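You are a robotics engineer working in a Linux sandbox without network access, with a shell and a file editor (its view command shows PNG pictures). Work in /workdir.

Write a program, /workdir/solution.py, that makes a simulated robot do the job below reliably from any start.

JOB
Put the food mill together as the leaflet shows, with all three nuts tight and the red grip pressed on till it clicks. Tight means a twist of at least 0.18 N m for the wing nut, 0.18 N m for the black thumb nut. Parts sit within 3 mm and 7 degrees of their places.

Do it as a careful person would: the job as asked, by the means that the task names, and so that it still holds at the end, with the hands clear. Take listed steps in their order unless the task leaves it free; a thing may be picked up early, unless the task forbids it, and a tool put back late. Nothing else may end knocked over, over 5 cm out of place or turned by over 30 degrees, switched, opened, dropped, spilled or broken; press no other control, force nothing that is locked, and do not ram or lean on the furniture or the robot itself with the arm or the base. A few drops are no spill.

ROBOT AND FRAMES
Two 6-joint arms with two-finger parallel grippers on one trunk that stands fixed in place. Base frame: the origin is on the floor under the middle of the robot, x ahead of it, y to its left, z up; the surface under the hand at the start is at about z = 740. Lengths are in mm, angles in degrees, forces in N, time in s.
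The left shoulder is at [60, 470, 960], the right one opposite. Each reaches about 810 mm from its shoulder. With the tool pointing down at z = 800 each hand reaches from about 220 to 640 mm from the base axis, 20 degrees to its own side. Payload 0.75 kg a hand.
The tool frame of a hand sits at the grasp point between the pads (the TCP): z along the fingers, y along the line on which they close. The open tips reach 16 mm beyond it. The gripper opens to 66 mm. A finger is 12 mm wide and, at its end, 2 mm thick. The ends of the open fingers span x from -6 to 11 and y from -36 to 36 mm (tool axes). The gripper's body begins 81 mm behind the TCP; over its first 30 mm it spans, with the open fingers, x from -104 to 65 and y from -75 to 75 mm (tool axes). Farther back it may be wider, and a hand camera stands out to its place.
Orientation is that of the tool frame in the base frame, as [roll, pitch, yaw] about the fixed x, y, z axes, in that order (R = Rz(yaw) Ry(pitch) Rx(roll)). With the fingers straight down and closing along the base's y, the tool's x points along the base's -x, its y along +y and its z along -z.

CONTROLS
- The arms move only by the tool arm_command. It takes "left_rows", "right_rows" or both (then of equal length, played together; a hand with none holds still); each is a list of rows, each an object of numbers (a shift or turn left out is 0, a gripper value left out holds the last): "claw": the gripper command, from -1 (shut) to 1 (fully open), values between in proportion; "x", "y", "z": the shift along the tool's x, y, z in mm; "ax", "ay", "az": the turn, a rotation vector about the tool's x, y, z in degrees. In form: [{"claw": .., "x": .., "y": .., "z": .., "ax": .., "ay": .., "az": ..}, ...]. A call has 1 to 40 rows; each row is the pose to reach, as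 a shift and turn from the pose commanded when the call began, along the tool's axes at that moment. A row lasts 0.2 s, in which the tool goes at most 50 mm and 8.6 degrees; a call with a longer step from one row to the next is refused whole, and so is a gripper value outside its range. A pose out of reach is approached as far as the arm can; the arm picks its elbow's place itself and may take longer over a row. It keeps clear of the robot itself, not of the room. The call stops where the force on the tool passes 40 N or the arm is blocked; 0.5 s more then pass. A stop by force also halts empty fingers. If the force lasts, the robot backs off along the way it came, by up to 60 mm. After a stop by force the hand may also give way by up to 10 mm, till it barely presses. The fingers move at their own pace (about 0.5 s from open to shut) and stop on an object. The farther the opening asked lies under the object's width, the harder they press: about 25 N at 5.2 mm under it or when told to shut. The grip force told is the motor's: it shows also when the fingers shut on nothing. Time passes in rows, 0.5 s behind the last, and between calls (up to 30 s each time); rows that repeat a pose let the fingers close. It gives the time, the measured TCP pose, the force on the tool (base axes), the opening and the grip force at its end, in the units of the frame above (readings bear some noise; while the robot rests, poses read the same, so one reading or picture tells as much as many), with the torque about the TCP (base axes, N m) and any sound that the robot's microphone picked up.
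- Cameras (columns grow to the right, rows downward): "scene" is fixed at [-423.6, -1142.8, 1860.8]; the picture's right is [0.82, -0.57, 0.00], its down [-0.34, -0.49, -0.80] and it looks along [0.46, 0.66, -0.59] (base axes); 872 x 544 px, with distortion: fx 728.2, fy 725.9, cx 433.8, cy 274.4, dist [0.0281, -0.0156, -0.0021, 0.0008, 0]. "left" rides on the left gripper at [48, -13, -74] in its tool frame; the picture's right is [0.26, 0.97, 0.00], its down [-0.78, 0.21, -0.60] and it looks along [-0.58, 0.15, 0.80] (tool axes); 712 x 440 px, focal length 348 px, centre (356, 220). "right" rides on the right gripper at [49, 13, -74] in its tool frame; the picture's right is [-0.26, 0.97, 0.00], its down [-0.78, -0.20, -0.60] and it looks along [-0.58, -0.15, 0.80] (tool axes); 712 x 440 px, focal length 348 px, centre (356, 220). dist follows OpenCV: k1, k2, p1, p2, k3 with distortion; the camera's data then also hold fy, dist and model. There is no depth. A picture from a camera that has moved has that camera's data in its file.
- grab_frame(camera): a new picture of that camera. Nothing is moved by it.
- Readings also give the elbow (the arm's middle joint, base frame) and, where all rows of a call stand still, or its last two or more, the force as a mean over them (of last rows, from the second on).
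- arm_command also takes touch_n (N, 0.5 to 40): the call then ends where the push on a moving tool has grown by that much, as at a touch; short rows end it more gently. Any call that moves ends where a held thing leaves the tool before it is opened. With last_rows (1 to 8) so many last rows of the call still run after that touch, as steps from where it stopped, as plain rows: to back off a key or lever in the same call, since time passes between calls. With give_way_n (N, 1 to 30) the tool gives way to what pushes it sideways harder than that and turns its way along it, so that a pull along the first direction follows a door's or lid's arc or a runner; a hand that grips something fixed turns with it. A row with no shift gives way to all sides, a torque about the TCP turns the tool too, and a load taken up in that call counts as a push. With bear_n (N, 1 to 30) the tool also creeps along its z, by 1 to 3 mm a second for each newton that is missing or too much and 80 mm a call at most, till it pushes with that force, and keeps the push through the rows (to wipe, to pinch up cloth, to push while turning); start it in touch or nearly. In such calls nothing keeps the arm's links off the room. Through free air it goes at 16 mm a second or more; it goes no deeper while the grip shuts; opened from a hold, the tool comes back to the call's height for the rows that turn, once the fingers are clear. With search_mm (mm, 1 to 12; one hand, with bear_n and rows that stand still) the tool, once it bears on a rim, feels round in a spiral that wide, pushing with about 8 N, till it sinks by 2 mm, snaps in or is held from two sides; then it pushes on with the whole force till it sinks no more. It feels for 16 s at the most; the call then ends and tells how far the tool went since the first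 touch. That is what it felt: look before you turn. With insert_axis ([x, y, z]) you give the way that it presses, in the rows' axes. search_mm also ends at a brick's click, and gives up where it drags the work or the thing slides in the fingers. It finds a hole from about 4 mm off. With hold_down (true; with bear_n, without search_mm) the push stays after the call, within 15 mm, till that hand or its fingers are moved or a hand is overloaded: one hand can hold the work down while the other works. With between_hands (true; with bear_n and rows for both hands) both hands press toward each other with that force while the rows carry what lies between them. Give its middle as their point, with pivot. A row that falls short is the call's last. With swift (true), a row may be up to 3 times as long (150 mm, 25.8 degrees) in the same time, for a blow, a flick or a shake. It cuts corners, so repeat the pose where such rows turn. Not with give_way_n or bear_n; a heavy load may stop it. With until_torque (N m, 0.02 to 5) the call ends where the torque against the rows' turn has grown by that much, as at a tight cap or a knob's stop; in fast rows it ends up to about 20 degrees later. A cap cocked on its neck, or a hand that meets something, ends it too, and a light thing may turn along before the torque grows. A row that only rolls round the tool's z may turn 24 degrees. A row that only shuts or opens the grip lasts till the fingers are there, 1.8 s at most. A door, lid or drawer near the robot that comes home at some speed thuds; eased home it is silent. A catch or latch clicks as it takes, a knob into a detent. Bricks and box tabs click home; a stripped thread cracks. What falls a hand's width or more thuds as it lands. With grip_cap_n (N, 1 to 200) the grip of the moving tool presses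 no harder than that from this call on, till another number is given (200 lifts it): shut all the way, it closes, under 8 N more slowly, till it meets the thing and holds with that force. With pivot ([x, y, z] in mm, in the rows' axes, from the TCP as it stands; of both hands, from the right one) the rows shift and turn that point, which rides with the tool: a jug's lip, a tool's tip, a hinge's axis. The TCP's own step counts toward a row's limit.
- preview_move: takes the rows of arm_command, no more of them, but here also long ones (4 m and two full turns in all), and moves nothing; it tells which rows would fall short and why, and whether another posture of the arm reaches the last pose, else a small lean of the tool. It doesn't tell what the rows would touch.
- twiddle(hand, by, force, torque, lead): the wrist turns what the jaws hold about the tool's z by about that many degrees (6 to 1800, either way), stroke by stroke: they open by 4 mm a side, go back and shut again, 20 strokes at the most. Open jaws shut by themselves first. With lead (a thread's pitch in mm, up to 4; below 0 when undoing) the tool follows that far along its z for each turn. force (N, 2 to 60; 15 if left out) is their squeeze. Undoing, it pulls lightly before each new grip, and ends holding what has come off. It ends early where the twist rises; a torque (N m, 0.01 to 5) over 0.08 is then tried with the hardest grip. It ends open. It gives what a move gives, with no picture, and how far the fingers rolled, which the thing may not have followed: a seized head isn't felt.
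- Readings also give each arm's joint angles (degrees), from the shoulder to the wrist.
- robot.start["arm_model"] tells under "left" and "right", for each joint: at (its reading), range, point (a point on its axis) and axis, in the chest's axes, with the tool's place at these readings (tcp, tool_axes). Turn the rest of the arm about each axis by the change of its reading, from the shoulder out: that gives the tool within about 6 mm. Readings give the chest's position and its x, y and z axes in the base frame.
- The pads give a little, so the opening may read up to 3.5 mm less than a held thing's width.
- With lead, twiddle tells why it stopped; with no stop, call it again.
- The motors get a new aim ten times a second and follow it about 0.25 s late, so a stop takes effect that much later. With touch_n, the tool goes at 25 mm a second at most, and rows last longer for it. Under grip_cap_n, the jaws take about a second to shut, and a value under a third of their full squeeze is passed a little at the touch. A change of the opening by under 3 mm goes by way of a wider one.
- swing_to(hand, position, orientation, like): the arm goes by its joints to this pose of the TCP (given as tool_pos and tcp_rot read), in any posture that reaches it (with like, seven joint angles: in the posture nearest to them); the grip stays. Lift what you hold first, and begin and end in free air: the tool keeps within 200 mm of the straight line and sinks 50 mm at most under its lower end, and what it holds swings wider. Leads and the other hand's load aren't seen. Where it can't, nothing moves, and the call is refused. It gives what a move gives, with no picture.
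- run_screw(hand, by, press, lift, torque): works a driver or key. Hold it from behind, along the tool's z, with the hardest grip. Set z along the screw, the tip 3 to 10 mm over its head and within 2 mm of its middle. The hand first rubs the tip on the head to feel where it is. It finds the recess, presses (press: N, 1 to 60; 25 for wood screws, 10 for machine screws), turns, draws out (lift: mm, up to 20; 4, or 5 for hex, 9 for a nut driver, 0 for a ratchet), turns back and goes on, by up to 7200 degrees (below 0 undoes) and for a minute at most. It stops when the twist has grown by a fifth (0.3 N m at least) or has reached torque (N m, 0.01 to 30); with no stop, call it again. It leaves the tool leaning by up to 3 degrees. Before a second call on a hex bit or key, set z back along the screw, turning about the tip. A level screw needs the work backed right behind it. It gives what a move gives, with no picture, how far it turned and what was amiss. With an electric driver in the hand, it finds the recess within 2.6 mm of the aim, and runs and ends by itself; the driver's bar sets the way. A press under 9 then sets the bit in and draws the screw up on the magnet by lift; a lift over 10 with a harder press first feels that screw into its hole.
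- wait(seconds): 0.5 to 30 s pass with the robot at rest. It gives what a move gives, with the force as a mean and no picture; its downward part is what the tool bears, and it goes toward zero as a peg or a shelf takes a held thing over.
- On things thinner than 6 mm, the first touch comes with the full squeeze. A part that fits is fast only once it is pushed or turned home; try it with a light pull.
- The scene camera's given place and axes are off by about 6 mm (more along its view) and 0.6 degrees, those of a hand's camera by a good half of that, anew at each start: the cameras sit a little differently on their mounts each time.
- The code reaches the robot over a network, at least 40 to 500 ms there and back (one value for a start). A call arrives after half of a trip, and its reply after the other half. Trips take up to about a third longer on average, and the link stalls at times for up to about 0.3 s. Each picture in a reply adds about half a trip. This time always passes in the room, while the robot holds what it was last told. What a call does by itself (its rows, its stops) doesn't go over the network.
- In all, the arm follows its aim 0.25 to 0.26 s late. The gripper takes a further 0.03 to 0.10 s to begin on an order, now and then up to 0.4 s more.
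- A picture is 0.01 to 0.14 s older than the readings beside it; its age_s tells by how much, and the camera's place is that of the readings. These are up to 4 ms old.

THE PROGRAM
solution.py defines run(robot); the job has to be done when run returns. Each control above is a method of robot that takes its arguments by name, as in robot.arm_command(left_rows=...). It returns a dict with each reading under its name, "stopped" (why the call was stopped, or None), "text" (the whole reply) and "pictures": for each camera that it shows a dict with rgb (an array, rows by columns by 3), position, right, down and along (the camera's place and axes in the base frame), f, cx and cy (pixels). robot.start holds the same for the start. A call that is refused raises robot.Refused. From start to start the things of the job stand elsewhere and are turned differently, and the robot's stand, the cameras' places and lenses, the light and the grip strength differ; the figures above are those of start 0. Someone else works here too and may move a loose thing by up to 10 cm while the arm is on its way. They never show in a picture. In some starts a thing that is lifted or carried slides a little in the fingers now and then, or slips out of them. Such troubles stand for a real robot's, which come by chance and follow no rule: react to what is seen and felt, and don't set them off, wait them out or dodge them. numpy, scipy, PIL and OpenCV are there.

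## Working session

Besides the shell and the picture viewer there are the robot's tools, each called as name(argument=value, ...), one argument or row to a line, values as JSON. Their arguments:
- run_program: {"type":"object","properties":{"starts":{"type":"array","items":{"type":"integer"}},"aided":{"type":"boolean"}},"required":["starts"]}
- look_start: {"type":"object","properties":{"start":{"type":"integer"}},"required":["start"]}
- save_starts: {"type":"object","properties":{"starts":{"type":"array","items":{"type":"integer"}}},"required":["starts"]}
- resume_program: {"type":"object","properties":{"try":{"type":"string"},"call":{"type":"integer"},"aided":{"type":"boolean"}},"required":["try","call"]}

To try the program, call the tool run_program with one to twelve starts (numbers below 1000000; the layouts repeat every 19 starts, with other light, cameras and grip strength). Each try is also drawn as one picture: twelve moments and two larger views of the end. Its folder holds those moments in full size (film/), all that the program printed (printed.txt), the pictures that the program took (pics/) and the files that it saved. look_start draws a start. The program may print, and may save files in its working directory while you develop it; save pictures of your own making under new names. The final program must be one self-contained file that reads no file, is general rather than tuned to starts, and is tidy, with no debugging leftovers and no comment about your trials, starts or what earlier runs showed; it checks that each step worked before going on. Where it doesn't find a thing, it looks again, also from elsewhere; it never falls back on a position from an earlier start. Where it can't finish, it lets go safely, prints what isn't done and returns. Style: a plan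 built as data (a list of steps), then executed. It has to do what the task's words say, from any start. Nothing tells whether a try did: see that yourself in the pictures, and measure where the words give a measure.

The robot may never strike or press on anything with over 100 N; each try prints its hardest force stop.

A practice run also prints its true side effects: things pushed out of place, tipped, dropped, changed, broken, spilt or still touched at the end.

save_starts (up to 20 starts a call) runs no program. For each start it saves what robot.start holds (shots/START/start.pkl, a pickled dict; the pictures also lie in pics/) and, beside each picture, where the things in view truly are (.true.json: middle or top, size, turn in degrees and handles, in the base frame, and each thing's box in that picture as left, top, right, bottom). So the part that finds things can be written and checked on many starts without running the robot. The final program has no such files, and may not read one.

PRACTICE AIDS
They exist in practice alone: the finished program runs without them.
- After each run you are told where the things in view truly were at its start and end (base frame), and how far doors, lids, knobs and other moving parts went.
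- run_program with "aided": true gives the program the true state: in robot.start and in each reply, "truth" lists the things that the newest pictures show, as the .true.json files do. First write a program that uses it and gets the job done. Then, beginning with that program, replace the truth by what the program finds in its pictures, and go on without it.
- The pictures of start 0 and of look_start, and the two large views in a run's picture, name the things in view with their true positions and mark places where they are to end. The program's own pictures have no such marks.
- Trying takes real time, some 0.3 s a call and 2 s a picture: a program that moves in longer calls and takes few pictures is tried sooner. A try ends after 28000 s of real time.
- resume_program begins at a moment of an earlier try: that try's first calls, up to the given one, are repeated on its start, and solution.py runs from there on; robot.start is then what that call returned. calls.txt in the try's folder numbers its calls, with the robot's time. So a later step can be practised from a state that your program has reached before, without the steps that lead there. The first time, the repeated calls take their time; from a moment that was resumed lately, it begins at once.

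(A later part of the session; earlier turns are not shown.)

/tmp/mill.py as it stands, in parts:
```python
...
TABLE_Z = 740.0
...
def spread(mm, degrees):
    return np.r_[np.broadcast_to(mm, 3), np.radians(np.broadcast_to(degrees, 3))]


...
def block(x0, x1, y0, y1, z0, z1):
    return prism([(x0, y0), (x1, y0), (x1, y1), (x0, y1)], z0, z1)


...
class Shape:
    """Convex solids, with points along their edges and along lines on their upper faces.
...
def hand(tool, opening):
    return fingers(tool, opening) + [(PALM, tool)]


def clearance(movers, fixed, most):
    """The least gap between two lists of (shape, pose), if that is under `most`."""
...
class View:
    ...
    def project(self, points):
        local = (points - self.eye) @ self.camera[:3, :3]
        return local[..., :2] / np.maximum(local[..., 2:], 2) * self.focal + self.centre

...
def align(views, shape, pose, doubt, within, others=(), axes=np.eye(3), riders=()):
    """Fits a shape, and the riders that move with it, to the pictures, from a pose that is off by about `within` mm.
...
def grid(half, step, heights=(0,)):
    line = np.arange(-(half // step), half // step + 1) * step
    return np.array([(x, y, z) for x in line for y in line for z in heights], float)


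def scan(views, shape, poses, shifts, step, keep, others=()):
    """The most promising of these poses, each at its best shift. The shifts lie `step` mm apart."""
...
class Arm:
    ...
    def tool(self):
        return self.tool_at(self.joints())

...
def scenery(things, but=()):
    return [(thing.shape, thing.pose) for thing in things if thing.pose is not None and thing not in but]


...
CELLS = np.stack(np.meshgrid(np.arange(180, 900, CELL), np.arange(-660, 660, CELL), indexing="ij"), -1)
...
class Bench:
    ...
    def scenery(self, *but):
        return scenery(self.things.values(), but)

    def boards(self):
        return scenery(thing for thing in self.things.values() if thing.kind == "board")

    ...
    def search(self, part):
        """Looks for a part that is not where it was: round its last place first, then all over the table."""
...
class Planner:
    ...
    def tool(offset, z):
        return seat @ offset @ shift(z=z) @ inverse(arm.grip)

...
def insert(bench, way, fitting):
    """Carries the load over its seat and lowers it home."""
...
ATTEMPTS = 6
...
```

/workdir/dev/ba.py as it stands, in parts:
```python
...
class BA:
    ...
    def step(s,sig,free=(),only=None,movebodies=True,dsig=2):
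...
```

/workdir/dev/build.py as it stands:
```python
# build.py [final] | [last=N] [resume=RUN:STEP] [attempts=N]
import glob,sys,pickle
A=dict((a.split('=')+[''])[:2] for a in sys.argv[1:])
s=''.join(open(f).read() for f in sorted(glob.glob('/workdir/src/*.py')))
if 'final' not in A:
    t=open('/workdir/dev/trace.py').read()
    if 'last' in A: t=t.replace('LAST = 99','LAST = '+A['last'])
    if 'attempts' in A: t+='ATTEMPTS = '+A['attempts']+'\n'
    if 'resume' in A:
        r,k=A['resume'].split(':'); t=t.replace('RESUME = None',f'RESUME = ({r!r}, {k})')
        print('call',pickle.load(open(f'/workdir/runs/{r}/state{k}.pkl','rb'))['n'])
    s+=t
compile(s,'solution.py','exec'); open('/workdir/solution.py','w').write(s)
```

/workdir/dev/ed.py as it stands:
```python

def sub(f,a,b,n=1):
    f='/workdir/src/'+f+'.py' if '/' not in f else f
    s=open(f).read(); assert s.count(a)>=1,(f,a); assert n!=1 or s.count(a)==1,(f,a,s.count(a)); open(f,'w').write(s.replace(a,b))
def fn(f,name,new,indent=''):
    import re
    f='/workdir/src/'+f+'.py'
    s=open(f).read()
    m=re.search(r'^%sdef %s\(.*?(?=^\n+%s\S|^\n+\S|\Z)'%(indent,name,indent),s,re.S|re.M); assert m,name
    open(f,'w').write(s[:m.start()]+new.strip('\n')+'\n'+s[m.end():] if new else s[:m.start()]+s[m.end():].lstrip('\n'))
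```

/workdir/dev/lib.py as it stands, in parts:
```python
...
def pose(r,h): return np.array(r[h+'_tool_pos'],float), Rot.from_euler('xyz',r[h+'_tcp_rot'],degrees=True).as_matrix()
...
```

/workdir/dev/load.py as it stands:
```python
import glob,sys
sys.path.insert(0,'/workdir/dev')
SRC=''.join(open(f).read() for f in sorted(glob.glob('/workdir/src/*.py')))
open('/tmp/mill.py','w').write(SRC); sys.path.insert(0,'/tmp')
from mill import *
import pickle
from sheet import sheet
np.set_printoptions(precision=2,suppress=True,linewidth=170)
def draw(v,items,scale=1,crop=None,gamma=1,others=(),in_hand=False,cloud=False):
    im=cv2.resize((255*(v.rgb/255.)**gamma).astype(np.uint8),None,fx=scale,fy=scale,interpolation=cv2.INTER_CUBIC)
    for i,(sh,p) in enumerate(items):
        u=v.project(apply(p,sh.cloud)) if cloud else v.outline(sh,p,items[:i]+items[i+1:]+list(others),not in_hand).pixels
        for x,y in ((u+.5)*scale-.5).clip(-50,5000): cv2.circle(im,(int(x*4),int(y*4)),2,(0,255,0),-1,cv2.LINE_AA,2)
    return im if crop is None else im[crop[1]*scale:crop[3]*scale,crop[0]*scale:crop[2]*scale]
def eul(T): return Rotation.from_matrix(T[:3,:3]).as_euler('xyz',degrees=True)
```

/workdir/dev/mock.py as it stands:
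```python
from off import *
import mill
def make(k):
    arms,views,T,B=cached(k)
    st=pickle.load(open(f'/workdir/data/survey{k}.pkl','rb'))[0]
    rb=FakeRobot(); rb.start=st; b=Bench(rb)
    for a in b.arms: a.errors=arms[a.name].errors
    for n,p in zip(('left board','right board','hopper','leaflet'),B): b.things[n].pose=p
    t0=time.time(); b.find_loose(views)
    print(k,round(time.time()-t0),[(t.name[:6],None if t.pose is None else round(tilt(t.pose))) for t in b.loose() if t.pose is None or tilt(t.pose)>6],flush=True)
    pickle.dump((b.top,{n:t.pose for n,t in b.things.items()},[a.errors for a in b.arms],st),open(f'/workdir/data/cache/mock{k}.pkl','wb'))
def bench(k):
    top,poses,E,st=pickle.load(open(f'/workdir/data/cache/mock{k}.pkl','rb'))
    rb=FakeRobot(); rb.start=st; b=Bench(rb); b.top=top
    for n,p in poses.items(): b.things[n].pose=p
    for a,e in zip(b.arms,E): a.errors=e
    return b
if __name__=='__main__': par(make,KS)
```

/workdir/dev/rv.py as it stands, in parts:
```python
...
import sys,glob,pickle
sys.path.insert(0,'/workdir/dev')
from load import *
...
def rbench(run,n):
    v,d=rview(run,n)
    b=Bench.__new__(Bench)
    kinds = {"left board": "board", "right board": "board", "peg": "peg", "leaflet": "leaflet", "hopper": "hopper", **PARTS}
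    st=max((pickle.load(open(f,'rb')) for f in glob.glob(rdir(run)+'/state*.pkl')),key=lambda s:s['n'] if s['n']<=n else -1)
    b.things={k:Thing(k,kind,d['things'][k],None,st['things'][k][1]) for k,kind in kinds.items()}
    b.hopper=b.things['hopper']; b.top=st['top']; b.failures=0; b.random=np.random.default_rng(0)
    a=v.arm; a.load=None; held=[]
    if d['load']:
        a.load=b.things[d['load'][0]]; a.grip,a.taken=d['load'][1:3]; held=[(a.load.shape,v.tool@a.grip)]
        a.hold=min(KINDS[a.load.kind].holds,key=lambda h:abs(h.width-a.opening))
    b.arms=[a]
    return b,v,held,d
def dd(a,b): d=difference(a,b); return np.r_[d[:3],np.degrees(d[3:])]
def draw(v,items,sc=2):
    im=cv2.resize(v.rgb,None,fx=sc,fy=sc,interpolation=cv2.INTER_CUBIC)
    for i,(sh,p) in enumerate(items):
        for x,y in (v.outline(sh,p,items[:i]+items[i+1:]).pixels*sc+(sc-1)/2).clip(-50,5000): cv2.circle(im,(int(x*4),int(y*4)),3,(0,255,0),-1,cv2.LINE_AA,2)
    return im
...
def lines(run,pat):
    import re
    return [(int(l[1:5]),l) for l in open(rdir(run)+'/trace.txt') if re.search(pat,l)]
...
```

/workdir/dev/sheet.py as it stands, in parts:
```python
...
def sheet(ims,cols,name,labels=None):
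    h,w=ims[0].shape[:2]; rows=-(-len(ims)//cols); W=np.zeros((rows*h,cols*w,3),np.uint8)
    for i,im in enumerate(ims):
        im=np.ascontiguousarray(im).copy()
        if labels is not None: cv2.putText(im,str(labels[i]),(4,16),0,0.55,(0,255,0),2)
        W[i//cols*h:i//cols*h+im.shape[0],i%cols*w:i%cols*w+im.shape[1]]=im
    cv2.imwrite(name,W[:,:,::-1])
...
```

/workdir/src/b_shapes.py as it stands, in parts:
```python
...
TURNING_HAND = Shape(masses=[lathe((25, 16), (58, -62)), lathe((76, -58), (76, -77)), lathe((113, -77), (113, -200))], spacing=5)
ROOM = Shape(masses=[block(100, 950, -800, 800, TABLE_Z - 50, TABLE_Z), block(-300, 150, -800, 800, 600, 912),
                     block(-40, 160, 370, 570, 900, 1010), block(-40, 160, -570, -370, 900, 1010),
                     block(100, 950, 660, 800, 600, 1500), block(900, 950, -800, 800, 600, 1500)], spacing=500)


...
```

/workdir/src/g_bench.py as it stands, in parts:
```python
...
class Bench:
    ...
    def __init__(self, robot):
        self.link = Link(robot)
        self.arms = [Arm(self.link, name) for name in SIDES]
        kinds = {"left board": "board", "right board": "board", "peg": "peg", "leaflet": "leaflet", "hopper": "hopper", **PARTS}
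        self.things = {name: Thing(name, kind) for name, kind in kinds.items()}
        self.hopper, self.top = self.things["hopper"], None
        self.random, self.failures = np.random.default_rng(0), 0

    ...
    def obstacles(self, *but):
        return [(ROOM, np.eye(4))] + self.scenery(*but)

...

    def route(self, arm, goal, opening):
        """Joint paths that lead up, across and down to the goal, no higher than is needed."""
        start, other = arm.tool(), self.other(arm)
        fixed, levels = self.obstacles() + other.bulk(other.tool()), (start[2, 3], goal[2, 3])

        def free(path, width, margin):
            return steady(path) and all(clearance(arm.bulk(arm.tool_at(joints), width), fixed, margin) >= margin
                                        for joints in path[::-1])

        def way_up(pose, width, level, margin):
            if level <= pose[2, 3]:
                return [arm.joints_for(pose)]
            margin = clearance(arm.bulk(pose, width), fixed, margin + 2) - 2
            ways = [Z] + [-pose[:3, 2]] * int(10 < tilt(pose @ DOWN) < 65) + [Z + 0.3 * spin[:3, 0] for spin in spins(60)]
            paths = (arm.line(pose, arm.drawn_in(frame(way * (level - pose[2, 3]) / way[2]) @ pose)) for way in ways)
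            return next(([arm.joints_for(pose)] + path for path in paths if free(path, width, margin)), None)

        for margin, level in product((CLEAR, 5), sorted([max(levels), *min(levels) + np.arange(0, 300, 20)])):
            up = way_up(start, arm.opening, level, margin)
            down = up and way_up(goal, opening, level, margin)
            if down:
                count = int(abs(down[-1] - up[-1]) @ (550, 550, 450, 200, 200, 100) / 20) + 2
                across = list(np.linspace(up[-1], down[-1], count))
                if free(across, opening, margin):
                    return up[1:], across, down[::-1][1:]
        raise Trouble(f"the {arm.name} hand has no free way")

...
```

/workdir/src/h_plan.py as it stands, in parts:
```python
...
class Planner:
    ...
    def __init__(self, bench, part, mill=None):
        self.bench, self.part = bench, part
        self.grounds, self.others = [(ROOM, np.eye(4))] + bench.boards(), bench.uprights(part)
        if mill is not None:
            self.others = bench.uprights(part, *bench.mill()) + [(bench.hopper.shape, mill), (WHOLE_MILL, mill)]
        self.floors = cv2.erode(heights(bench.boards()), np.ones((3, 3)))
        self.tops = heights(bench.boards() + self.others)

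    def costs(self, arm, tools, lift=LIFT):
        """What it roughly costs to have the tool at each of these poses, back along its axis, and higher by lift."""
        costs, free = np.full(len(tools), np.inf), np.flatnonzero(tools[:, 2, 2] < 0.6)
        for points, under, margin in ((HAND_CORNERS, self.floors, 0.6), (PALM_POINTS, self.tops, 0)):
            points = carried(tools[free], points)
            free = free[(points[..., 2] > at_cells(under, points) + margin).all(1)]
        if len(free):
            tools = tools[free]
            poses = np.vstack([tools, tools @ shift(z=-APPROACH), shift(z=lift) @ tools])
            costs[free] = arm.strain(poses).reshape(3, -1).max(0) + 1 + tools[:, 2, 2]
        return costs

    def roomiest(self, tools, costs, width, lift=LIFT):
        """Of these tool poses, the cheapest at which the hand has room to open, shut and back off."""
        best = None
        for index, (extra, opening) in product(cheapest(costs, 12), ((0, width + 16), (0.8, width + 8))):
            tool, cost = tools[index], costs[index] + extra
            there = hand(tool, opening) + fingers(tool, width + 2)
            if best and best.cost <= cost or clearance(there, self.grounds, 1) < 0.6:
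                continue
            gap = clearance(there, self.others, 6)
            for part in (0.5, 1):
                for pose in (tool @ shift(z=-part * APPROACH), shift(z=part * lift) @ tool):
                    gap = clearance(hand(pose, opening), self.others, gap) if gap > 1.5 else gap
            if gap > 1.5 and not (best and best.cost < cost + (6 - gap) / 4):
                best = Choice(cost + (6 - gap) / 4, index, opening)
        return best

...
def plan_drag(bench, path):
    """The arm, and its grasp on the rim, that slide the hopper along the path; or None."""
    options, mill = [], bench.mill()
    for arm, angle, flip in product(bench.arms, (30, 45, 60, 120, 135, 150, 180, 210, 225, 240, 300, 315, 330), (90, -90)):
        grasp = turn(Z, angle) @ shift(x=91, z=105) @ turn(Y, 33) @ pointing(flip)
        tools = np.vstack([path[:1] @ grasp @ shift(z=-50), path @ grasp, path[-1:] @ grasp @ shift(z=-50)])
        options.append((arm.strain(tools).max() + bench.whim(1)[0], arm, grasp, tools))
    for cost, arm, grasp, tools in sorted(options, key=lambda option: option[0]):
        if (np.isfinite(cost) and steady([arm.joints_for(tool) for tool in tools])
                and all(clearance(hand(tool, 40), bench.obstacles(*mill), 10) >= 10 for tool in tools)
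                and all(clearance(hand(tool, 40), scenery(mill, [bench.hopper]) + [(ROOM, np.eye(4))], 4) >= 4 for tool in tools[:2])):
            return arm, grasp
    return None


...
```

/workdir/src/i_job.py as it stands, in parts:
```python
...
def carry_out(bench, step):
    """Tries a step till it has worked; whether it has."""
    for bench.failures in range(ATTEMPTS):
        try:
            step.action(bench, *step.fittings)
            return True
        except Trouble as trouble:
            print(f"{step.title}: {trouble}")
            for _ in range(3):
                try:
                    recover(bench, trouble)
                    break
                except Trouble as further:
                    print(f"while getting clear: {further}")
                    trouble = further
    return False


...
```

```bash
cd /workdir; export OMP_NUM_THREADS=1 OPENBLAS_NUM_THREADS=1; grep -n "ROOM" src/*.py | cut -c1-170; cat > /tmp/e1.py <<'E'
import sys; sys.path.insert(0,'/workdir/dev')
from ed import *
sub('b_shapes','''ROOM = Shape(masses=[block(100, 950, -800, 800, TABLE_Z - 50, TABLE_Z), block(-300, 150, -800, 800, 600, 912),
                     block(-40, 160, 370, 570, 900, 1010), block(-40, 160, -570, -370, 900, 1010),
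                     block(100, 950, 660, 800, 600, 1500), block(900, 950, -800, 800, 600, 1500)], spacing=500)
''','''STAND_X, STAND_Z = 186.0, 846.0
TABLE = Shape(masses=[block(100, 950, -800, 800, TABLE_Z - 50, TABLE_Z)], spacing=500), np.eye(4)
ROOM = Shape(masses=[block(-300, STAND_X, -800, 800, 600, STAND_Z),
                     block(-40, 165, 370, 570, 800, 1010), block(-40, 165, -570, -370, 800, 1010),
                     block(100, 950, 660, 800, 600, 1500), block(900, 950, -800, 800, 600, 1500)], spacing=500), np.eye(4)
''')
sub('g_bench','[(ROOM, np.eye(4))] + self.scenery(*but)','[TABLE, ROOM] + self.scenery(*but)')
sub('g_bench','self.random, self.failures = np.random.default_rng(0), 0','self.random, self.failures, self.shunned = np.random.default_rng(0), 0, []')
sub('g_bench','''    def route(self''','''    def dislike(self, tools):
        """A cost for those of the tool poses that lie near one at which something went wrong."""
        return sum(2.0 * (np.linalg.norm(tools[:, :3, 3] - pose[:3, 3], axis=1) < 45)
                   * (np.linalg.norm(tools[:, :3, :3] - pose[:3, :3], axis=(1, 2)) < 0.45) for pose in self.shunned)

    def route(self''')
sub('h_plan','[(ROOM, np.eye(4))] + bench.boards()','[TABLE] + bench.boards()')
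sub('h_plan','+ [(ROOM, np.eye(4))], 4)','+ [ROOM], 4)')
sub('h_plan','''        self.tops = ''','''        self.floors[CELLS[..., 0] < STAND_X] = STAND_Z
        self.tops = ''')
sub('h_plan','.max(0) + 1 + tools[:, 2, 2]','.max(0) + 1 + tools[:, 2, 2] + self.bench.dislike(tools)')
sub('h_plan','''        best = None
        for index, (extra''','''        best, others = None, self.others + [ROOM]
        for index, (extra''')
sub('h_plan','gap = clearance(there, self.others, 6)','gap = clearance(there, others, 6)')
sub('h_plan','clearance(hand(pose, opening), self.others, gap)','clearance(hand(pose, opening), others, gap)')
sub('i_job','''    for bench.failures in range(ATTEMPTS):''','''    bench.shunned = []
    for bench.failures in range(ATTEMPTS):''')
sub('i_job','''            print(f"{step.title}: {trouble}")
''','''            print(f"{step.title}: {trouble}")
            bench.shunned += [arm.tool() for arm in bench.arms]
''')
sub('/workdir/dev/rv.py','b.failures=0;','b.failures=0; b.shunned=[];')
E
python /tmp/e1.py;  python dev/pl.py > /tmp/pl.txt 2>&1; grep -E "FAIL|RELAY| c([5-9]|[0-9][0-9])\.|==" /tmp/pl.txt | cut -c1-130 | awk '/==/{k=$2; next}{print k,$0}'
```

```text
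src/b_shapes.py:192:ROOM = Shape(masses=[block(100, 950, -800, 800, TABLE_Z - 50, TABLE_Z), block(-300, 150, -800, 800, 600, 912),
src/g_bench.py:49:        return [(ROOM, np.eye(4))] + self.scenery(*but)
src/h_plan.py:27:        self.grounds, self.others = [(ROOM, np.eye(4))] + bench.boards(), bench.uprights(part)
src/h_plan.py:252:                and all(clearance(hand(tool, 40), scenery(mill, [bench.hopper]) + [(ROOM, np.eye(4))], 4) >= 4 for tool in tools[:2])):
2   9.5 RELAY second wing nut @[430. -95.] t125: r c14.4 h10 tilt15->19 o47/47 to[ 457. -175.] t121
2   9.6 second wing nut @[ 457. -175.] t121: r c5.2 h10 tilt30->91 o47/47 to[354. -51.] t0
3   1.0 RELAY first wing nut @[304.  68.] t1: l c2.7 h4 tilt22->21 o30/30 to[550. 300.] t0
4   0.8 RELAY crank @[516. -25.] t11: r c3.3 h7 tilt24->35 o36/36 to[ 642. -321.] t0
5   1.0 RELAY crank @[288.   8.] t1: l c3.1 h12 tilt14->14 o36/36 to[483. 271.] t0
5   4.6 second wing nut @[ 659. -197.] t2: r c5.1 h10 tilt43->42 o47/47 to[364. 131.] t0
7   1.3 RELAY crank @[401. -72.] t1: r c1.0 h7 tilt1->0 o36/36 to[ 521. -167.] t0
7   5.7 second wing nut @[ 636. -201.] t1: r c5.1 h7 tilt42->42 o30/30 to[400. 153.] t0
6   8.8 RELAY second wing nut @[ 297. -154.] t126: r c14.2 h10 tilt1->5 o47/47 to[ 343. -200.] t121
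6   8.9 second wing nut @[ 343. -200.] t121: r c5.3 h10 tilt30->91 o47/47 to[383. -78.] t0
10   5.1 RELAY sleeve @[344.  -7.] t1: r c0.8 h31 tilt8->7 o38/38 to[ 425. -225.] t0
11   7.2 RELAY second wing nut @[296. -33.] t0: r c6.5 h10 tilt28->28 o47/47 to[ 275. -100.] t0
13   0.7 RELAY crank @[290. -28.] t0: r c3.0 h12 tilt14->14 o36/36 to[ 325. -192.] t0
12   1.7 RELAY crank @[441.  -1.] t27: l c3.2 h12 tilt21->7 o36/36 to[471. 367.] t0
12   5.0 second wing nut @[486. -65.] t1: r c6.8 h7 tilt50->49 o30/30 to[365. 202.] t0
17   7.0 RELAY first wing nut @[511. -85.] t125: r c14.6 h10 tilt15->19 o47/47 to[ 506. -204.] t121
17   7.2 first wing nut @[ 506. -204.] t121: r c5.6 h10 tilt30->91 o47/47 to[365. -45.] t0
14   9.5 first wing nut @[555. -67.] t47: r c8.1 h7 tilt37->84 o30/30 to[369. -23.] t0
14   9.8 second wing nut @[ 372. -218.] t2: r c5.7 h7 tilt47->49 o30/30 to[368. 189.] t0
18   1.1 RELAY crank @[331.  20.] t1: r c1.1 h7 tilt7->7 o36/36 to[ 504. -183.] t0
18   2.5 RELAY grip @[322.  97.] t1: l c0.8 h27 tilt1->0 o43/43 to[425. 325.] t0
```

```bash
cd /workdir; python dev/build.py attempts=3
```

```text
(no output)
```

run_program(
  starts=[57,58,59,61,62,63,64,68,69,71,74,75],
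  aided=true,
)

```text
start 57: the program ran to its end; ended at 802 s after 432 calls; force stops 0; side effects: none; picture: runs/031_start57/film.png
truly, at the start (base frame, mm): food mill hopper middle [420.0, 100.0, 806.0], turned -93.0 degrees; sieve disc middle [290.0, 323.0, 758.0], turned 27.0 degrees; mill paddle middle [465.0, 413.0, 800.0], turned 11.0 degrees; spacer sleeve middle [352.0, 427.0, 770.0], turned 28.0 degrees; bridge bar middle [335.0, -300.0, 751.0], turned -55.0 degrees; mill crank middle [332.0, -113.0, 761.0], turned 148.0 degrees; wing nut middle [564.0, -270.0, 749.0], turned 145.0 degrees; wing nut middle [265.0, -67.0, 757.0], turned 90.0 degrees; black thumb nut middle [452.0, -165.0, 757.0], turned 29.0 degrees; red crank grip middle [538.0, -68.0, 768.0], turned 115.0 degrees; blue drying board middle [398.0, -162.0, 744.0], turned -89.0 degrees; blue drying board middle [406.0, 370.0, 753.0], turned -90.0 degrees; mill leaflet middle [732.0, 44.0, 873.0], turned -91.0 degrees
truly, at the end (base frame, mm): food mill hopper middle [420.0, 100.0, 806.0], turned -93.0 degrees; sieve disc middle [380.0, 102.0, 794.0], turned 7.0 degrees; mill paddle middle [380.0, 101.0, 838.0], turned -34.0 degrees; spacer sleeve middle [380.0, 101.0, 830.0], turned -5.0 degrees; bridge bar middle [546.0, -348.0, 744.0], turned 0.0 degrees; mill crank middle [332.0, -113.0, 761.0], turned 148.0 degrees; wing nut middle [265.0, -67.0, 757.0], turned 90.0 degrees; black thumb nut middle [452.0, -165.0, 757.0], turned 29.0 degrees; red crank grip middle [537.0, -69.0, 768.0], turned 115.0 degrees; blue drying board middle [406.0, 370.0, 753.0], turned -90.0 degrees
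lay the bar over shaft and studs: the bar could not be brought into a good grip
lay the bar over shaft and studs: the bar could not be brought into a good grip
lay the bar over shaft and studs: the bar could not be brought into a good grip
NOT DONE: lay the bar over shaft and studs

start 58: the program ran to its end; ended at 346 s after 185 calls; force stops 0; side effects: none; picture: runs/031_start58/film.png
truly, at the start (base frame, mm): food mill hopper middle [483.0, 18.0, 806.0], turned -86.0 degrees; sieve disc middle [318.0, 280.0, 758.0], turned 105.0 degrees; mill paddle middle [602.0, 234.0, 800.0], turned -50.0 degrees; spacer sleeve middle [426.0, 401.0, 751.0], turned 2.0 degrees; bridge bar middle [488.0, -478.0, 744.0], turned -4.0 degrees; mill crank middle [312.0, -192.0, 761.0], turned -151.0 degrees; wing nut middle [494.0, -152.0, 752.0], turned 91.0 degrees; wing nut middle [492.0, -255.0, 757.0], turned 166.0 degrees; black thumb nut middle [280.0, -54.0, 748.0], turned 17.0 degrees; red crank grip middle [436.0, -267.0, 768.0], turned 95.0 degrees; blue drying board middle [456.0, 270.0, 753.0], turned -90.0 degrees; blue drying board middle [463.0, -266.0, 744.0], turned -88.0 degrees
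truly, at the end (base frame, mm): food mill hopper middle [439.0, 28.0, 806.0], turned -91.0 degrees; mill paddle middle [400.0, 31.0, 838.0], turned -91.0 degrees; spacer sleeve middle [426.0, 401.0, 751.0], turned 2.0 degrees; bridge bar middle [488.0, -478.0, 744.0], turned -4.0 degrees; mill crank middle [312.0, -192.0, 761.0], turned -151.0 degrees; wing nut middle [494.0, -152.0, 752.0], turned 91.0 degrees; wing nut middle [492.0, -255.0, 757.0], turned 166.0 degrees; black thumb nut middle [280.0, -54.0, 748.0], turned 17.0 degrees; red crank grip middle [436.0, -267.0, 768.0], turned 95.0 degrees; blue drying board middle [456.0, 270.0, 753.0], turned -90.0 degrees; blue drying board middle [463.0, -266.0, 744.0], turned -88.0 degrees
slip the sleeve on the shaft: the sleeve has moved
slip the sleeve on the shaft: the sleeve has moved
slip the sleeve on the shaft: the sleeve has moved
NOT DONE: slip the sleeve on the shaft

start 59: the program ran to its end; ended at 1545 s after 741 calls; force stops 0; side effects: none; picture: runs/031_start59/film.png
truly, at the start (base frame, mm): food mill hopper middle [400.0, 34.0, 806.0], turned 88.0 degrees; sieve disc middle [363.0, 384.0, 758.0], turned -118.0 degrees; mill paddle middle [538.0, 241.0, 800.0], turned 93.0 degrees; spacer sleeve middle [598.0, 75.0, 761.0], turned -167.0 degrees; bridge bar middle [486.0, -397.0, 744.0], turned 18.0 degrees; mill crank middle [418.0, -290.0, 761.0], turned 3.0 degrees; wing nut middle [431.0, -91.0, 746.0], turned 173.0 degrees; wing nut middle [368.0, -150.0, 757.0], turned 99.0 degrees; black thumb nut middle [375.0, -207.0, 757.0], turned 10.0 degrees; red crank grip middle [314.0, -307.0, 768.0], turned -173.0 degrees; blue drying board middle [448.0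, -216.0, 744.0], turned -92.0 degrees; blue drying board middle [491.0, 321.0, 753.0], turned -79.0 degrees
truly, at the end (base frame, mm): food mill hopper middle [317.0, 63.0, 806.0], turned 86.0 degrees; mill paddle middle [356.0, 61.0, 838.0], turned 121.0 degrees; spacer sleeve middle [355.0, 61.0, 830.0], turned -107.0 degrees; bridge bar middle [356.0, 61.0, 856.0], turned -94.0 degrees; mill crank middle [376.0, 32.0, 875.0], turned -54.0 degrees; wing nut middle [348.0, -45.0, 868.0], turned 142.0 degrees; wing nut middle [364.0, 166.0, 868.0], turned -32.0 degrees; black thumb nut middle [357.0, 59.0, 887.0], turned -103.0 degrees; red crank grip middle [397.0, 4.0, 889.0], turned -96.0 degrees; blue drying board middle [491.0, 321.0, 753.0], turned -79.0 degrees
screw on the first wing nut: the first wing nut has moved
screw on the first wing nut: the first wing nut does not sit in its place
press the grip on: the grip does not sit in its place
press the grip on: the grip is not to be seen
press the grip on: the grip is not to be seen
NOT DONE: press the grip on

start 61: the program ran to its end; ended at 1468 s after 744 calls; force stops 0; side effects: none; picture: runs/031_start61/film.png
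truly, at the start (base frame, mm): food mill hopper middle [521.0, 123.0, 806.0], turned 91.0 degrees; sieve disc middle [626.0, 444.0, 758.0], turned 107.0 degrees; mill paddle middle [480.0, 505.0, 793.0], turned -147.0 degrees; spacer sleeve middle [341.0, 267.0, 761.0], turned -11.0 degrees; bridge bar middle [519.0, -231.0, 753.0], turned -1.0 degrees; mill crank middle [509.0, -56.0, 761.0], turned -100.0 degrees; wing nut middle [395.0, -322.0, 748.0], turned 10.0 degrees; wing nut middle [601.0, -132.0, 757.0], turned -137.0 degrees; black thumb nut middle [578.0, -276.0, 754.0], turned -93.0 degrees; red crank grip middle [517.0, -327.0, 759.0], turned 37.0 degrees; blue drying board middle [520.0, -161.0, 744.0], turned -91.0 degrees; blue drying board middle [535.0, 369.0, 753.0], turned -92.0 degrees
truly, at the end (base frame, mm): food mill hopper middle [358.0, 43.0, 806.0], turned 92.0 degrees; sieve disc middle [397.0, 45.0, 794.0], turned 51.0 degrees; mill paddle middle [398.0, 45.0, 838.0], turned -140.0 degrees; spacer sleeve middle [398.0, 45.0, 830.0], turned 31.0 degrees; bridge bar middle [397.0, 44.0, 856.0], turned 92.0 degrees; mill crank middle [422.0, 22.0, 876.0], turned -45.0 degrees; wing nut middle [394.0, 150.0, 868.0], turned -40.0 degrees; wing nut middle [400.0, -62.0, 868.0], turned -151.0 degrees; black thumb nut middle [398.0, 45.0, 886.0], turned 10.0 degrees; red crank grip middle [517.0, -327.0, 759.0], turned 37.0 degrees; blue drying board middle [535.0, 369.0, 753.0], turned -92.0 degrees
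screw on the first wing nut: the first wing nut has moved
screw on the first wing nut: the first wing nut has moved
set the crank on the square: the mill was not where it had been
screw on the thumb nut: the thumb nut is not down on its seat
screw on the thumb nut: no hand can hold the crank back
screw on the thumb nut: the thumb nut is not to be seen
NOT DONE: screw on the thumb nut

start 62: the program ran to its end; ended at 1278 s after 569 calls; force stops 0; side effects: none; picture: runs/031_start62/film.png
truly, at the start (base frame, mm): food mill hopper middle [476.0, 50.0, 806.0], turned -90.0 degrees; sieve disc middle [329.0, 289.0, 758.0], turned 122.0 degrees; mill paddle middle [395.0, 484.0, 791.0], turned -46.0 degrees; spacer sleeve middle [635.0, 286.0, 761.0], turned -41.0 degrees; bridge bar middle [388.0, -218.0, 753.0], turned -79.0 degrees; mill crank middle [300.0, 45.0, 752.0], turned 77.0 degrees; wing nut middle [663.0, -190.0, 748.0], turned 70.0 degrees; wing nut middle [469.0, -141.0, 757.0], turned -175.0 degrees; black thumb nut middle [500.0, -344.0, 748.0], turned -12.0 degrees; red crank grip middle [280.0, -149.0, 753.0], turned -88.0 degrees; blue drying board middle [456.0, -220.0, 744.0], turned -90.0 degrees; blue drying board middle [456.0, 320.0, 753.0], turned -90.0 degrees
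truly, at the end (base frame, mm): food mill hopper middle [407.0, 30.0, 806.0], turned -90.0 degrees; sieve disc middle [369.0, 32.0, 794.0], turned 107.0 degrees; mill paddle middle [369.0, 31.0, 838.0], turned 125.0 degrees; spacer sleeve middle [370.0, 32.0, 830.0], turned -83.0 degrees; bridge bar middle [369.0, 31.0, 856.0], turned -90.0 degrees; mill crank middle [391.0, 5.0, 875.0], turned -50.0 degrees; wing nut middle [369.0, 137.0, 868.0], turned -43.0 degrees; wing nut middle [368.0, -75.0, 868.0], turned 170.0 degrees; black thumb nut middle [370.0, 30.0, 887.0], turned 75.0 degrees; blue drying board middle [456.0, 320.0, 753.0], turned -90.0 degrees
DONE 569 calls 1278 s, cpu 94

start 63: the program ran to its end; ended at 1341 s after 652 calls; force stops 0; side effects: none; picture: runs/031_start63/film.png
truly, at the start (base frame, mm): food mill hopper middle [409.0, 0.0, 806.0], turned 94.0 degrees; sieve disc middle [340.0, 241.0, 758.0], turned 90.0 degrees; mill paddle middle [390.0, 465.0, 791.0], turned -67.0 degrees; spacer sleeve middle [345.0, 319.0, 770.0], turned 145.0 degrees; bridge bar middle [635.0, -336.0, 751.0], turned -160.0 degrees; mill crank middle [612.0, -196.0, 761.0], turned -26.0 degrees; wing nut middle [296.0, -152.0, 746.0], turned 31.0 degrees; wing nut middle [341.0, -430.0, 748.0], turned -112.0 degrees; black thumb nut middle [463.0, -204.0, 757.0], turned 36.0 degrees; red crank grip middle [606.0, -87.0, 759.0], turned -152.0 degrees; blue drying board middle [496.0, 264.0, 753.0], turned -90.0 degrees; blue drying board middle [456.0, -270.0, 744.0], turned -90.0 degrees
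truly, at the end (base frame, mm): food mill hopper middle [348.0, 23.0, 806.0], turned 94.0 degrees; sieve disc middle [388.0, 26.0, 794.0], turned 71.0 degrees; mill paddle middle [388.0, 26.0, 838.0], turned 10.0 degrees; spacer sleeve middle [388.0, 26.0, 830.0], turned -149.0 degrees; bridge bar middle [387.0, 25.0, 856.0], turned -85.0 degrees; mill crank middle [355.0, 17.0, 876.0], turned -165.0 degrees; wing nut middle [395.0, -80.0, 868.0], turned -21.0 degrees; wing nut middle [379.0, 131.0, 868.0], turned -12.0 degrees; black thumb nut middle [387.0, 26.0, 887.0], turned 72.0 degrees; red crank grip middle [404.0, -204.0, 768.0], turned -124.0 degrees; blue drying board middle [456.0, -270.0, 744.0], turned -90.0 degrees
press the grip on: the grip did not click
press the grip on: the grip caught 14 mm short of its seat
press the grip on: the grip caught 14 mm short of its seat
NOT DONE: press the grip on

start 64: the program ran to its end; ended at 1453 s after 720 calls; force stops 0; side effects: none; picture: runs/031_start64/film.png
truly, at the start (base frame, mm): food mill hopper middle [510.0, 104.0, 806.0], turned -89.0 degrees; sieve disc middle [388.0, 413.0, 758.0], turned -172.0 degrees; mill paddle middle [642.0, 383.0, 800.0], turned 144.0 degrees; spacer sleeve middle [553.0, 460.0, 770.0], turned -65.0 degrees; bridge bar middle [474.0, -310.0, 750.0], turned -68.0 degrees; mill crank middle [369.0, -86.0, 761.0], turned -160.0 degrees; wing nut middle [600.0, -248.0, 757.0], turned -144.0 degrees; wing nut middle [634.0, -205.0, 757.0], turned 170.0 degrees; black thumb nut middle [621.0, -69.0, 754.0], turned 161.0 degrees; red crank grip middle [334.0, -200.0, 768.0], turned -24.0 degrees; blue drying board middle [520.0, 371.0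, 753.0], turned -92.0 degrees; blue drying board middle [492.0, -163.0, 744.0], turned -100.0 degrees
truly, at the end (base frame, mm): food mill hopper middle [440.0, 52.0, 806.0], turned -89.0 degrees; sieve disc middle [400.0, 53.0, 794.0], turned 144.0 degrees; mill paddle middle [401.0, 52.0, 838.0], turned 37.0 degrees; spacer sleeve middle [400.0, 52.0, 830.0], turned -174.0 degrees; bridge bar middle [401.0, 52.0, 856.0], turned 91.0 degrees; mill crank middle [424.0, 26.0, 875.0], turned -49.0 degrees; wing nut middle [402.0, -54.0, 868.0], turned -156.0 degrees; wing nut middle [400.0, 158.0, 868.0], turned -159.0 degrees; black thumb nut middle [402.0, 51.0, 887.0], turned -48.0 degrees; red crank grip middle [447.0, 0.0, 889.0], turned -53.0 degrees; blue drying board middle [520.0, 371.0, 753.0], turned -92.0 degrees
press the grip on: the grip does not sit in its place
press the grip on: the grip is not to be seen
press the grip on: the grip is not to be seen
NOT DONE: press the grip on

start 68: the program ran to its end; ended at 853 s after 451 calls; force stops 0; side effects: none; picture: runs/031_start68/film.png
truly, at the start (base frame, mm): food mill hopper middle [514.0, 89.0, 806.0], turned 179.0 degrees; sieve disc middle [381.0, 422.0, 758.0], turned 146.0 degrees; mill paddle middle [606.0, 292.0, 800.0], turned -85.0 degrees; spacer sleeve middle [504.0, 543.0, 761.0], turned 112.0 degrees; bridge bar middle [395.0, -260.0, 753.0], turned 24.0 degrees; mill crank middle [609.0, -191.0, 761.0], turned 81.0 degrees; wing nut middle [294.0, -35.0, 748.0], turned -155.0 degrees; wing nut middle [404.0, -103.0, 757.0], turned 131.0 degrees; black thumb nut middle [581.0, -329.0, 748.0], turned -102.0 degrees; red crank grip middle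 [325.0, -96.0, 768.0], turned -128.0 degrees; blue drying board middle [456.0, -170.0, 744.0], turned -90.0 degrees; blue drying board middle [456.0, 370.0, 753.0], turned -90.0 degrees
truly, at the end (base frame, mm): food mill hopper middle [411.0, 74.0, 806.0], turned -130.0 degrees; sieve disc middle [382.0, 98.0, 794.0], turned 106.0 degrees; mill paddle middle [382.0, 98.0, 838.0], turned 170.0 degrees; spacer sleeve middle [383.0, 97.0, 830.0], turned 51.0 degrees; bridge bar middle [421.0, -351.0, 744.0], turned -31.0 degrees; mill crank middle [610.0, -192.0, 761.0], turned 82.0 degrees; wing nut middle [294.0, -35.0, 748.0], turned -155.0 degrees; wing nut middle [405.0, -105.0, 757.0], turned 132.0 degrees; black thumb nut middle [581.0, -329.0, 748.0], turned -102.0 degrees; red crank grip middle [326.0, -99.0, 768.0], turned -128.0 degrees; blue drying board middle [456.0, 370.0, 753.0], turned -90.0 degrees
lay the bar over shaft and studs: the bar could not be brought into a good grip
lay the bar over shaft and studs: the bar could not be brought into a good grip
lay the bar over shaft and studs: the bar could not be brought into a good grip
NOT DONE: lay the bar over shaft and studs

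start 69: the program ran to its end; ended at 302 s after 137 calls; force stops 0; side effects: none; picture: runs/031_start69/film.png
truly, at the start (base frame, mm): food mill hopper middle [439.0, 154.0, 806.0], turned -92.0 degrees; sieve disc middle [314.0, 368.0, 758.0], turned 9.0 degrees; mill paddle middle [565.0, 440.0, 800.0], turned 32.0 degrees; spacer sleeve middle [421.0, 452.0, 770.0], turned 13.0 degrees; bridge bar middle [423.0, -270.0, 750.0], turned -111.0 degrees; mill crank middle [408.0, -3.0, 759.0], turned -168.0 degrees; wing nut middle [486.0, -64.0, 757.0], turned -93.0 degrees; wing nut middle [589.0, -190.0, 757.0], turned -77.0 degrees; black thumb nut middle [280.0, -19.0, 748.0], turned -109.0 degrees; red crank grip middle [283.0, -96.0, 759.0], turned -37.0 degrees; blue drying board middle [472.0, -118.0, 744.0], turned -93.0 degrees; blue drying board middle [457.0, 417.0, 753.0], turned -95.0 degrees
truly, at the end (base frame, mm): food mill hopper middle [592.0, 186.0, 806.0], turned -92.0 degrees; sieve disc middle [314.0, 368.0, 758.0], turned 9.0 degrees; mill paddle middle [565.0, 440.0, 800.0], turned 32.0 degrees; bridge bar middle [423.0, -270.0, 750.0], turned -111.0 degrees; mill crank middle [408.0, -3.0, 759.0], turned -168.0 degrees; wing nut middle [486.0, -64.0, 757.0], turned -93.0 degrees; wing nut middle [589.0, -190.0, 757.0], turned -77.0 degrees; black thumb nut middle [280.0, -19.0, 748.0], turned -109.0 degrees; red crank grip middle [283.0, -96.0, 759.0], turned -37.0 degrees; blue drying board middle [457.0, 417.0, 753.0], turned -95.0 degrees
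stand the hopper within reach: the crank has moved
stand the hopper within reach: the crank has moved
stand the hopper within reach: the crank has moved
NOT DONE: stand the hopper within reach

start 71: the program ran to its end; ended at 906 s after 429 calls; force stops 0; side effects: none; picture: runs/031_start71/film.png
truly, at the start (base frame, mm): food mill hopper middle [445.0, 93.0, 806.0], turned -90.0 degrees; sieve disc middle [337.0, 364.0, 758.0], turned -94.0 degrees; mill paddle middle [586.0, 300.0, 800.0], turned -59.0 degrees; spacer sleeve middle [472.0, 446.0, 770.0], turned -39.0 degrees; bridge bar middle [619.0, -267.0, 753.0], turned 156.0 degrees; mill crank middle [321.0, -83.0, 759.0], turned -1.0 degrees; wing nut middle [369.0, -218.0, 757.0], turned 115.0 degrees; wing nut middle [552.0, -61.0, 752.0], turned 89.0 degrees; black thumb nut middle [515.0, -159.0, 757.0], turned 162.0 degrees; red crank grip middle [408.0, -108.0, 768.0], turned -169.0 degrees; blue drying board middle [483.0, -173.0, 744.0], turned -91.0 degrees; blue drying board middle [461.0, 358.0, 753.0], turned -88.0 degrees
truly, at the end (base frame, mm): food mill hopper middle [403.0, 87.0, 806.0], turned -90.0 degrees; sieve disc middle [363.0, 87.0, 794.0], turned -123.0 degrees; mill paddle middle [363.0, 87.0, 838.0], turned -104.0 degrees; spacer sleeve middle [362.0, 87.0, 830.0], turned -104.0 degrees; bridge bar middle [364.0, 87.0, 856.0], turned -90.0 degrees; mill crank middle [322.0, -82.0, 759.0], turned 0.0 degrees; wing nut middle [365.0, 193.0, 868.0], turned 33.0 degrees; wing nut middle [363.0, -19.0, 868.0], turned -51.0 degrees; black thumb nut middle [516.0, -157.0, 757.0], turned 162.0 degrees; red crank grip middle [409.0, -106.0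, 768.0], turned -169.0 degrees; blue drying board middle [461.0, 358.0, 753.0], turned -88.0 degrees
set the crank on the square: the crank has moved
set the crank on the square: the crank has moved
set the crank on the square: the crank has moved
NOT DONE: set the crank on the square

start 74: the program ran to its end; ended at 1494 s after 742 calls; force stops 0; side effects: none; picture: runs/031_start74/film.png
truly, at the start (base frame, mm): food mill hopper middle [476.0, 50.0, 806.0], turned -90.0 degrees; sieve disc middle [453.0, 276.0, 758.0], turned -135.0 degrees; mill paddle middle [587.0, 258.0, 800.0], turned 179.0 degrees; spacer sleeve middle [321.0, 472.0, 761.0], turned -39.0 degrees; bridge bar middle [570.0, -323.0, 752.0], turned 98.0 degrees; mill crank middle [386.0, -181.0, 761.0], turned -99.0 degrees; wing nut middle [556.0, -121.0, 757.0], turned 1.0 degrees; wing nut middle [503.0, -79.0, 746.0], turned -3.0 degrees; black thumb nut middle [433.0, -115.0, 757.0], turned 20.0 degrees; red crank grip middle [474.0, -394.0, 759.0], turned -89.0 degrees; blue drying board middle [468.0, -204.0, 744.0], turned -87.0 degrees; blue drying board middle [479.0, 306.0, 753.0], turned -91.0 degrees
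truly, at the end (base frame, mm): food mill hopper middle [388.0, 58.0, 806.0], turned -97.0 degrees; sieve disc middle [349.0, 63.0, 794.0], turned -175.0 degrees; mill paddle middle [349.0, 63.0, 838.0], turned -151.0 degrees; spacer sleeve middle [349.0, 62.0, 830.0], turned -30.0 degrees; bridge bar middle [349.0, 63.0, 856.0], turned -97.0 degrees; mill crank middle [367.0, 34.0, 875.0], turned -59.0 degrees; wing nut middle [363.0, 168.0, 868.0], turned 9.0 degrees; wing nut middle [335.0, -42.0, 868.0], turned -44.0 degrees; black thumb nut middle [349.0, 63.0, 887.0], turned -69.0 degrees; red crank grip middle [474.0, -394.0, 759.0], turned -89.0 degrees; blue drying board middle [479.0, 306.0, 753.0], turned -91.0 degrees
screw on the first wing nut: the right arm stopped: out of reach
screw on the first wing nut: the right arm stopped: out of reach
screw on the thumb nut: the thumb nut does not sit in its place
screw on the thumb nut: the thumb nut is not down on its seat
screw on the thumb nut: the thumb nut is not to be seen
NOT DONE: screw on the thumb nut

start 75: the program ran to its end; ended at 1294 s after 602 calls; force stops 0; side effects: none; picture: runs/031_start75/film.png
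truly, at the start (base frame, mm): food mill hopper middle [524.0, 49.0, 806.0], turned 89.0 degrees; sieve disc middle [308.0, 268.0, 758.0], turned -152.0 degrees; mill paddle middle [516.0, 457.0, 792.0], turned -111.0 degrees; spacer sleeve middle [375.0, 399.0, 770.0], turned -17.0 degrees; bridge bar middle [498.0, -402.0, 744.0], turned 150.0 degrees; mill crank middle [326.0, -13.0, 752.0], turned -96.0 degrees; wing nut middle [347.0, -158.0, 757.0], turned 121.0 degrees; wing nut middle [387.0, -273.0, 757.0], turned 140.0 degrees; black thumb nut middle [412.0, -104.0, 757.0], turned 4.0 degrees; red crank grip middle [321.0, 96.0, 759.0], turned -172.0 degrees; blue drying board middle [485.0, -201.0, 744.0], turned -88.0 degrees; blue drying board middle [461.0, 314.0, 753.0], turned -93.0 degrees
truly, at the end (base frame, mm): food mill hopper middle [317.0, 49.0, 806.0], turned 93.0 degrees; sieve disc middle [355.0, 51.0, 794.0], turned -169.0 degrees; mill paddle middle [356.0, 51.0, 838.0], turned -142.0 degrees; spacer sleeve middle [356.0, 51.0, 830.0], turned -22.0 degrees; bridge bar middle [355.0, 51.0, 856.0], turned 93.0 degrees; mill crank middle [379.0, 26.0, 875.0], turned -46.0 degrees; wing nut middle [361.0, -55.0, 868.0], turned -19.0 degrees; wing nut middle [350.0, 157.0, 868.0], turned -174.0 degrees; black thumb nut middle [356.0, 50.0, 887.0], turned -93.0 degrees; red crank grip middle [403.0, 1.0, 890.0], turned -93.0 degrees; blue drying board middle [461.0, 314.0, 753.0], turned -93.0 degrees
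screw on the first wing nut: the first wing nut has moved
screw on the second wing nut: the second wing nut has moved
DONE 602 calls 1293 s, cpu 102
```

```bash
cd /workdir; cat > dev/tr.sh <<'E'
#!/bin/bash
# tr.sh RUN FROMSTEP [TOSTEP] : compact trace
awk -v a="==== $2 " -v b="==== ${3:-99} " 'index($0,a){p=1} index($0,b){p=0} p' /workdir/runs/$1/trace.txt | grep -v "${EXCL:-  low \| roll }" | sed -E 's/\] [0-9. ]*([0-9]\.[0-9]+ len[0-9]*)/] \1/; s/  +/ /g; s/\[ /[/g' | cut -c1-${W:-175}
E
chmod +x dev/tr.sh; grep -h -B2 "has moved" runs/031_*/trace.txt | grep -E "take " | cut -c1-150; grep -c "" runs/031_*/trace.txt
```

```text
[ 156  291s] take sleeve left cost 2.6 hold 31 tilt 48->42 open 38/38 to [397.   32.  810.9] t0
[ 172  320s] take sleeve left cost 3.5 hold 31 tilt 41->49 open 38/38 to [397.   32.  810.9] t0
[ 180  336s] take sleeve left cost 4.3 hold 31 tilt 38->56 open 38/38 to [397.   32.  810.9] t0
[ 230  422s] take first wing nut right cost 3.8 hold 10 tilt 41->42 open 47/47 to [357.  167.3 866.7] t0
[ 258  462s] take first wing nut right cost 3.6 hold 10 tilt 42->42 open 47/47 to [391.  149.2 866.4] t0
[ 265  475s] take first wing nut right cost 3.6 hold 10 tilt 42->42 open 47/47 to [391.  149.2 866.4] t0
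[  99  206s] take crank left cost 2.2 hold 7 tilt 23->0 open 36/36 to [596.  541.7 740. ] t0
[ 115  245s] take crank left cost 3.7 hold 7 tilt 28->21 open 36/36 to [433.3 371.  748.9] t0
[ 129  281s] take crank left cost 3.0 hold 7 tilt 26->21 open 36/36 to [654.  508.3 740. ] t0
[ 390  817s] take crank left cost 1.8 hold 7 tilt 16->7 open 36/36 to [364.7  87.8 865.6] t0
[ 405  850s] take crank left cost 2.2 hold 12.5 tilt 13->7 open 36/36 to [364.7  87.8 865.6] t0
[ 419  883s] take crank left cost 5.0 hold 7 tilt 17->7 open 36/36 to [364.7  87.8 865.6] t0
[ 266  500s] take first wing nut right cost 2.9 hold 4.5 tilt 35->35 open 30/30 to [347.2 155.2 867.1] t0
[ 352  719s] take second wing nut right cost 0.7 hold 4.5 tilt 1->0 open 30/30 to [359.7 -55.6 867.4] t0
runs/031_start57/trace.txt:165
runs/031_start58/trace.txt:62
runs/031_start59/trace.txt:325
runs/031_start61/trace.txt:362
runs/031_start62/trace.txt:286
runs/031_start63/trace.txt:350
runs/031_start64/trace.txt:332
runs/031_start68/trace.txt:170
runs/031_start69/trace.txt:26
runs/031_start71/trace.txt:199
runs/031_start74/trace.txt:410
runs/031_start75/trace.txt:295
```

```bash
cd /workdir; export OMP_NUM_THREADS=1 OPENBLAS_NUM_THREADS=1; cat > /tmp/t8.py <<'E'
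import sys,re; sys.path.insert(0,'/workdir/dev')
from rv import *
np.set_printoptions(precision=1)
ims=[];lab=[]
for run in sorted(glob.glob('/workdir/runs/031_*')):
  run=run.split('/')[-1]
  L=lines(run,'take |has moved|locate')
  for (_,lo),(n0,l0),(n,l) in zip(L,L[1:],L[2:]):
    if 'has moved' in l:
        nm=l0.split('take ')[1].split(' left')[0].split(' right')[0]
        b,v,held,d=rbench(run,n); p=b.things[nm]
        f=align([v],p.shape,p.pose,spread((1,1,.3),(.5,.5,1.5)),1.5,b.scenery(p))
        st=scan([v],p.shape,[p.pose],grid(9,1,(-2,0,2)),1,1,b.scenery(p))[0]
        g=align([v],p.shape,st,spread((1,1,.3),(.5,.5,1.5)),1.5,b.scenery(p))
        print(run[-2:],n,nm,f'{f.share:.2f} {f.length:.0f} -> {g.share:.2f}',dd(g.pose,p.pose),re.search(r'true-off.*tilt \d+',lo).group(0), re.search(r'\] t\d+',lo).group(0))
        im=draw(v,[(p.shape,p.pose)]); c=(v.project(p.middle)*2).astype(int); x0,y0=np.clip(c-(210,140),0,(1424-420,880-280)); ims.append(im[y0:y0+280,x0:x0+420]); lab.append(f'{run[-2:]} {n}')
sheet(ims[:12],3,'/tmp/a.png',lab[:12])
E
python /tmp/t8.py
```

```text
58 159 sleeve 0.24 446 -> 0.82 [-0.7  0.3  1.9  0.3  0.  -0.1] true-off [-2.1  1.6  0.6] tilt 90 ] t90
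58 175 sleeve 0.15 378 -> 0.69 [-1.7  1.1  1.6 -0.5 -0.  -0.3] true-off [-1.6  3.5 -0.6] tilt 90 ] t90
58 183 sleeve 0.15 459 -> 0.82 [-1.1 -2.   1.7  0.3  0.  -0.3] true-off [-1.8  3.5  0. ] tilt 90 ] t90
59 233 first wing nut 0.13 469 -> 0.68 [-0.9 -2.1  2.  -0.1 -0.2  0.4] true-off [-2.   0.8 -0.1] tilt 0 ] t1
61 261 first wing nut 0.25 504 -> 0.60 [-0.3 -2.7  0.1 -0.   0.1  0.1] true-off [-0.1  0.7  2.3] tilt 0 ] t0
61 268 first wing nut 0.29 511 -> 0.56 [-1.   2.6  0.1  0.  -0.  -0.2] true-off [0.1 0.7 2.1] tilt 0 ] t0
69 105 crank 0.20 970 -> 0.70 [-0.9  2.4 -2.   0.1  0.3  0.1] true-off [ 0.4 -2.   0.5] tilt 23 ] t23
69 121 crank 0.15 1041 -> 0.59 [-0.8  2.7 -2.   0.2  0.3  0.5] true-off [ 0.3 -2.7  0.6] tilt 23 ] t25
69 134 crank 0.21 750 -> 0.70 [ 0.8  2.9  2.   0.4  0.  -0.5] true-off [-0.2 -2.  -0.6] tilt 23 ] t24
71 395 crank 0.12 922 -> 0.72 [ 0.2  2.7 -2.3  0.3 -0.6 -0.1] true-off [ 3.6 -1.5  0.9] tilt 10 ] t9
71 410 crank 0.20 1112 -> 0.80 [ 0.1  1.3 -2.1  0.  -0.   0.4] true-off [ 3.4 -1.3  0.6] tilt 10 ] t10
71 424 crank 0.27 840 -> 0.72 [-0.2  2.1 -0.1 -0.1  0.4  0.2] true-off [ 3.4 -0.8  0.4] tilt 10 ] t10
75 269 first wing nut 0.28 474 -> 0.57 [ 2.2 -2.9  0.1 -0.1 -0.   0.7] true-off [ 0.4 -0.4  2. ] tilt 0 ] t0
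75 355 second wing nut 0.28 488 -> 0.56 [ 2.  -3.9 -1.9  0.1 -0.3  0.5] true-off [0.7 0.4 0.9] tilt 0 ] t1
```

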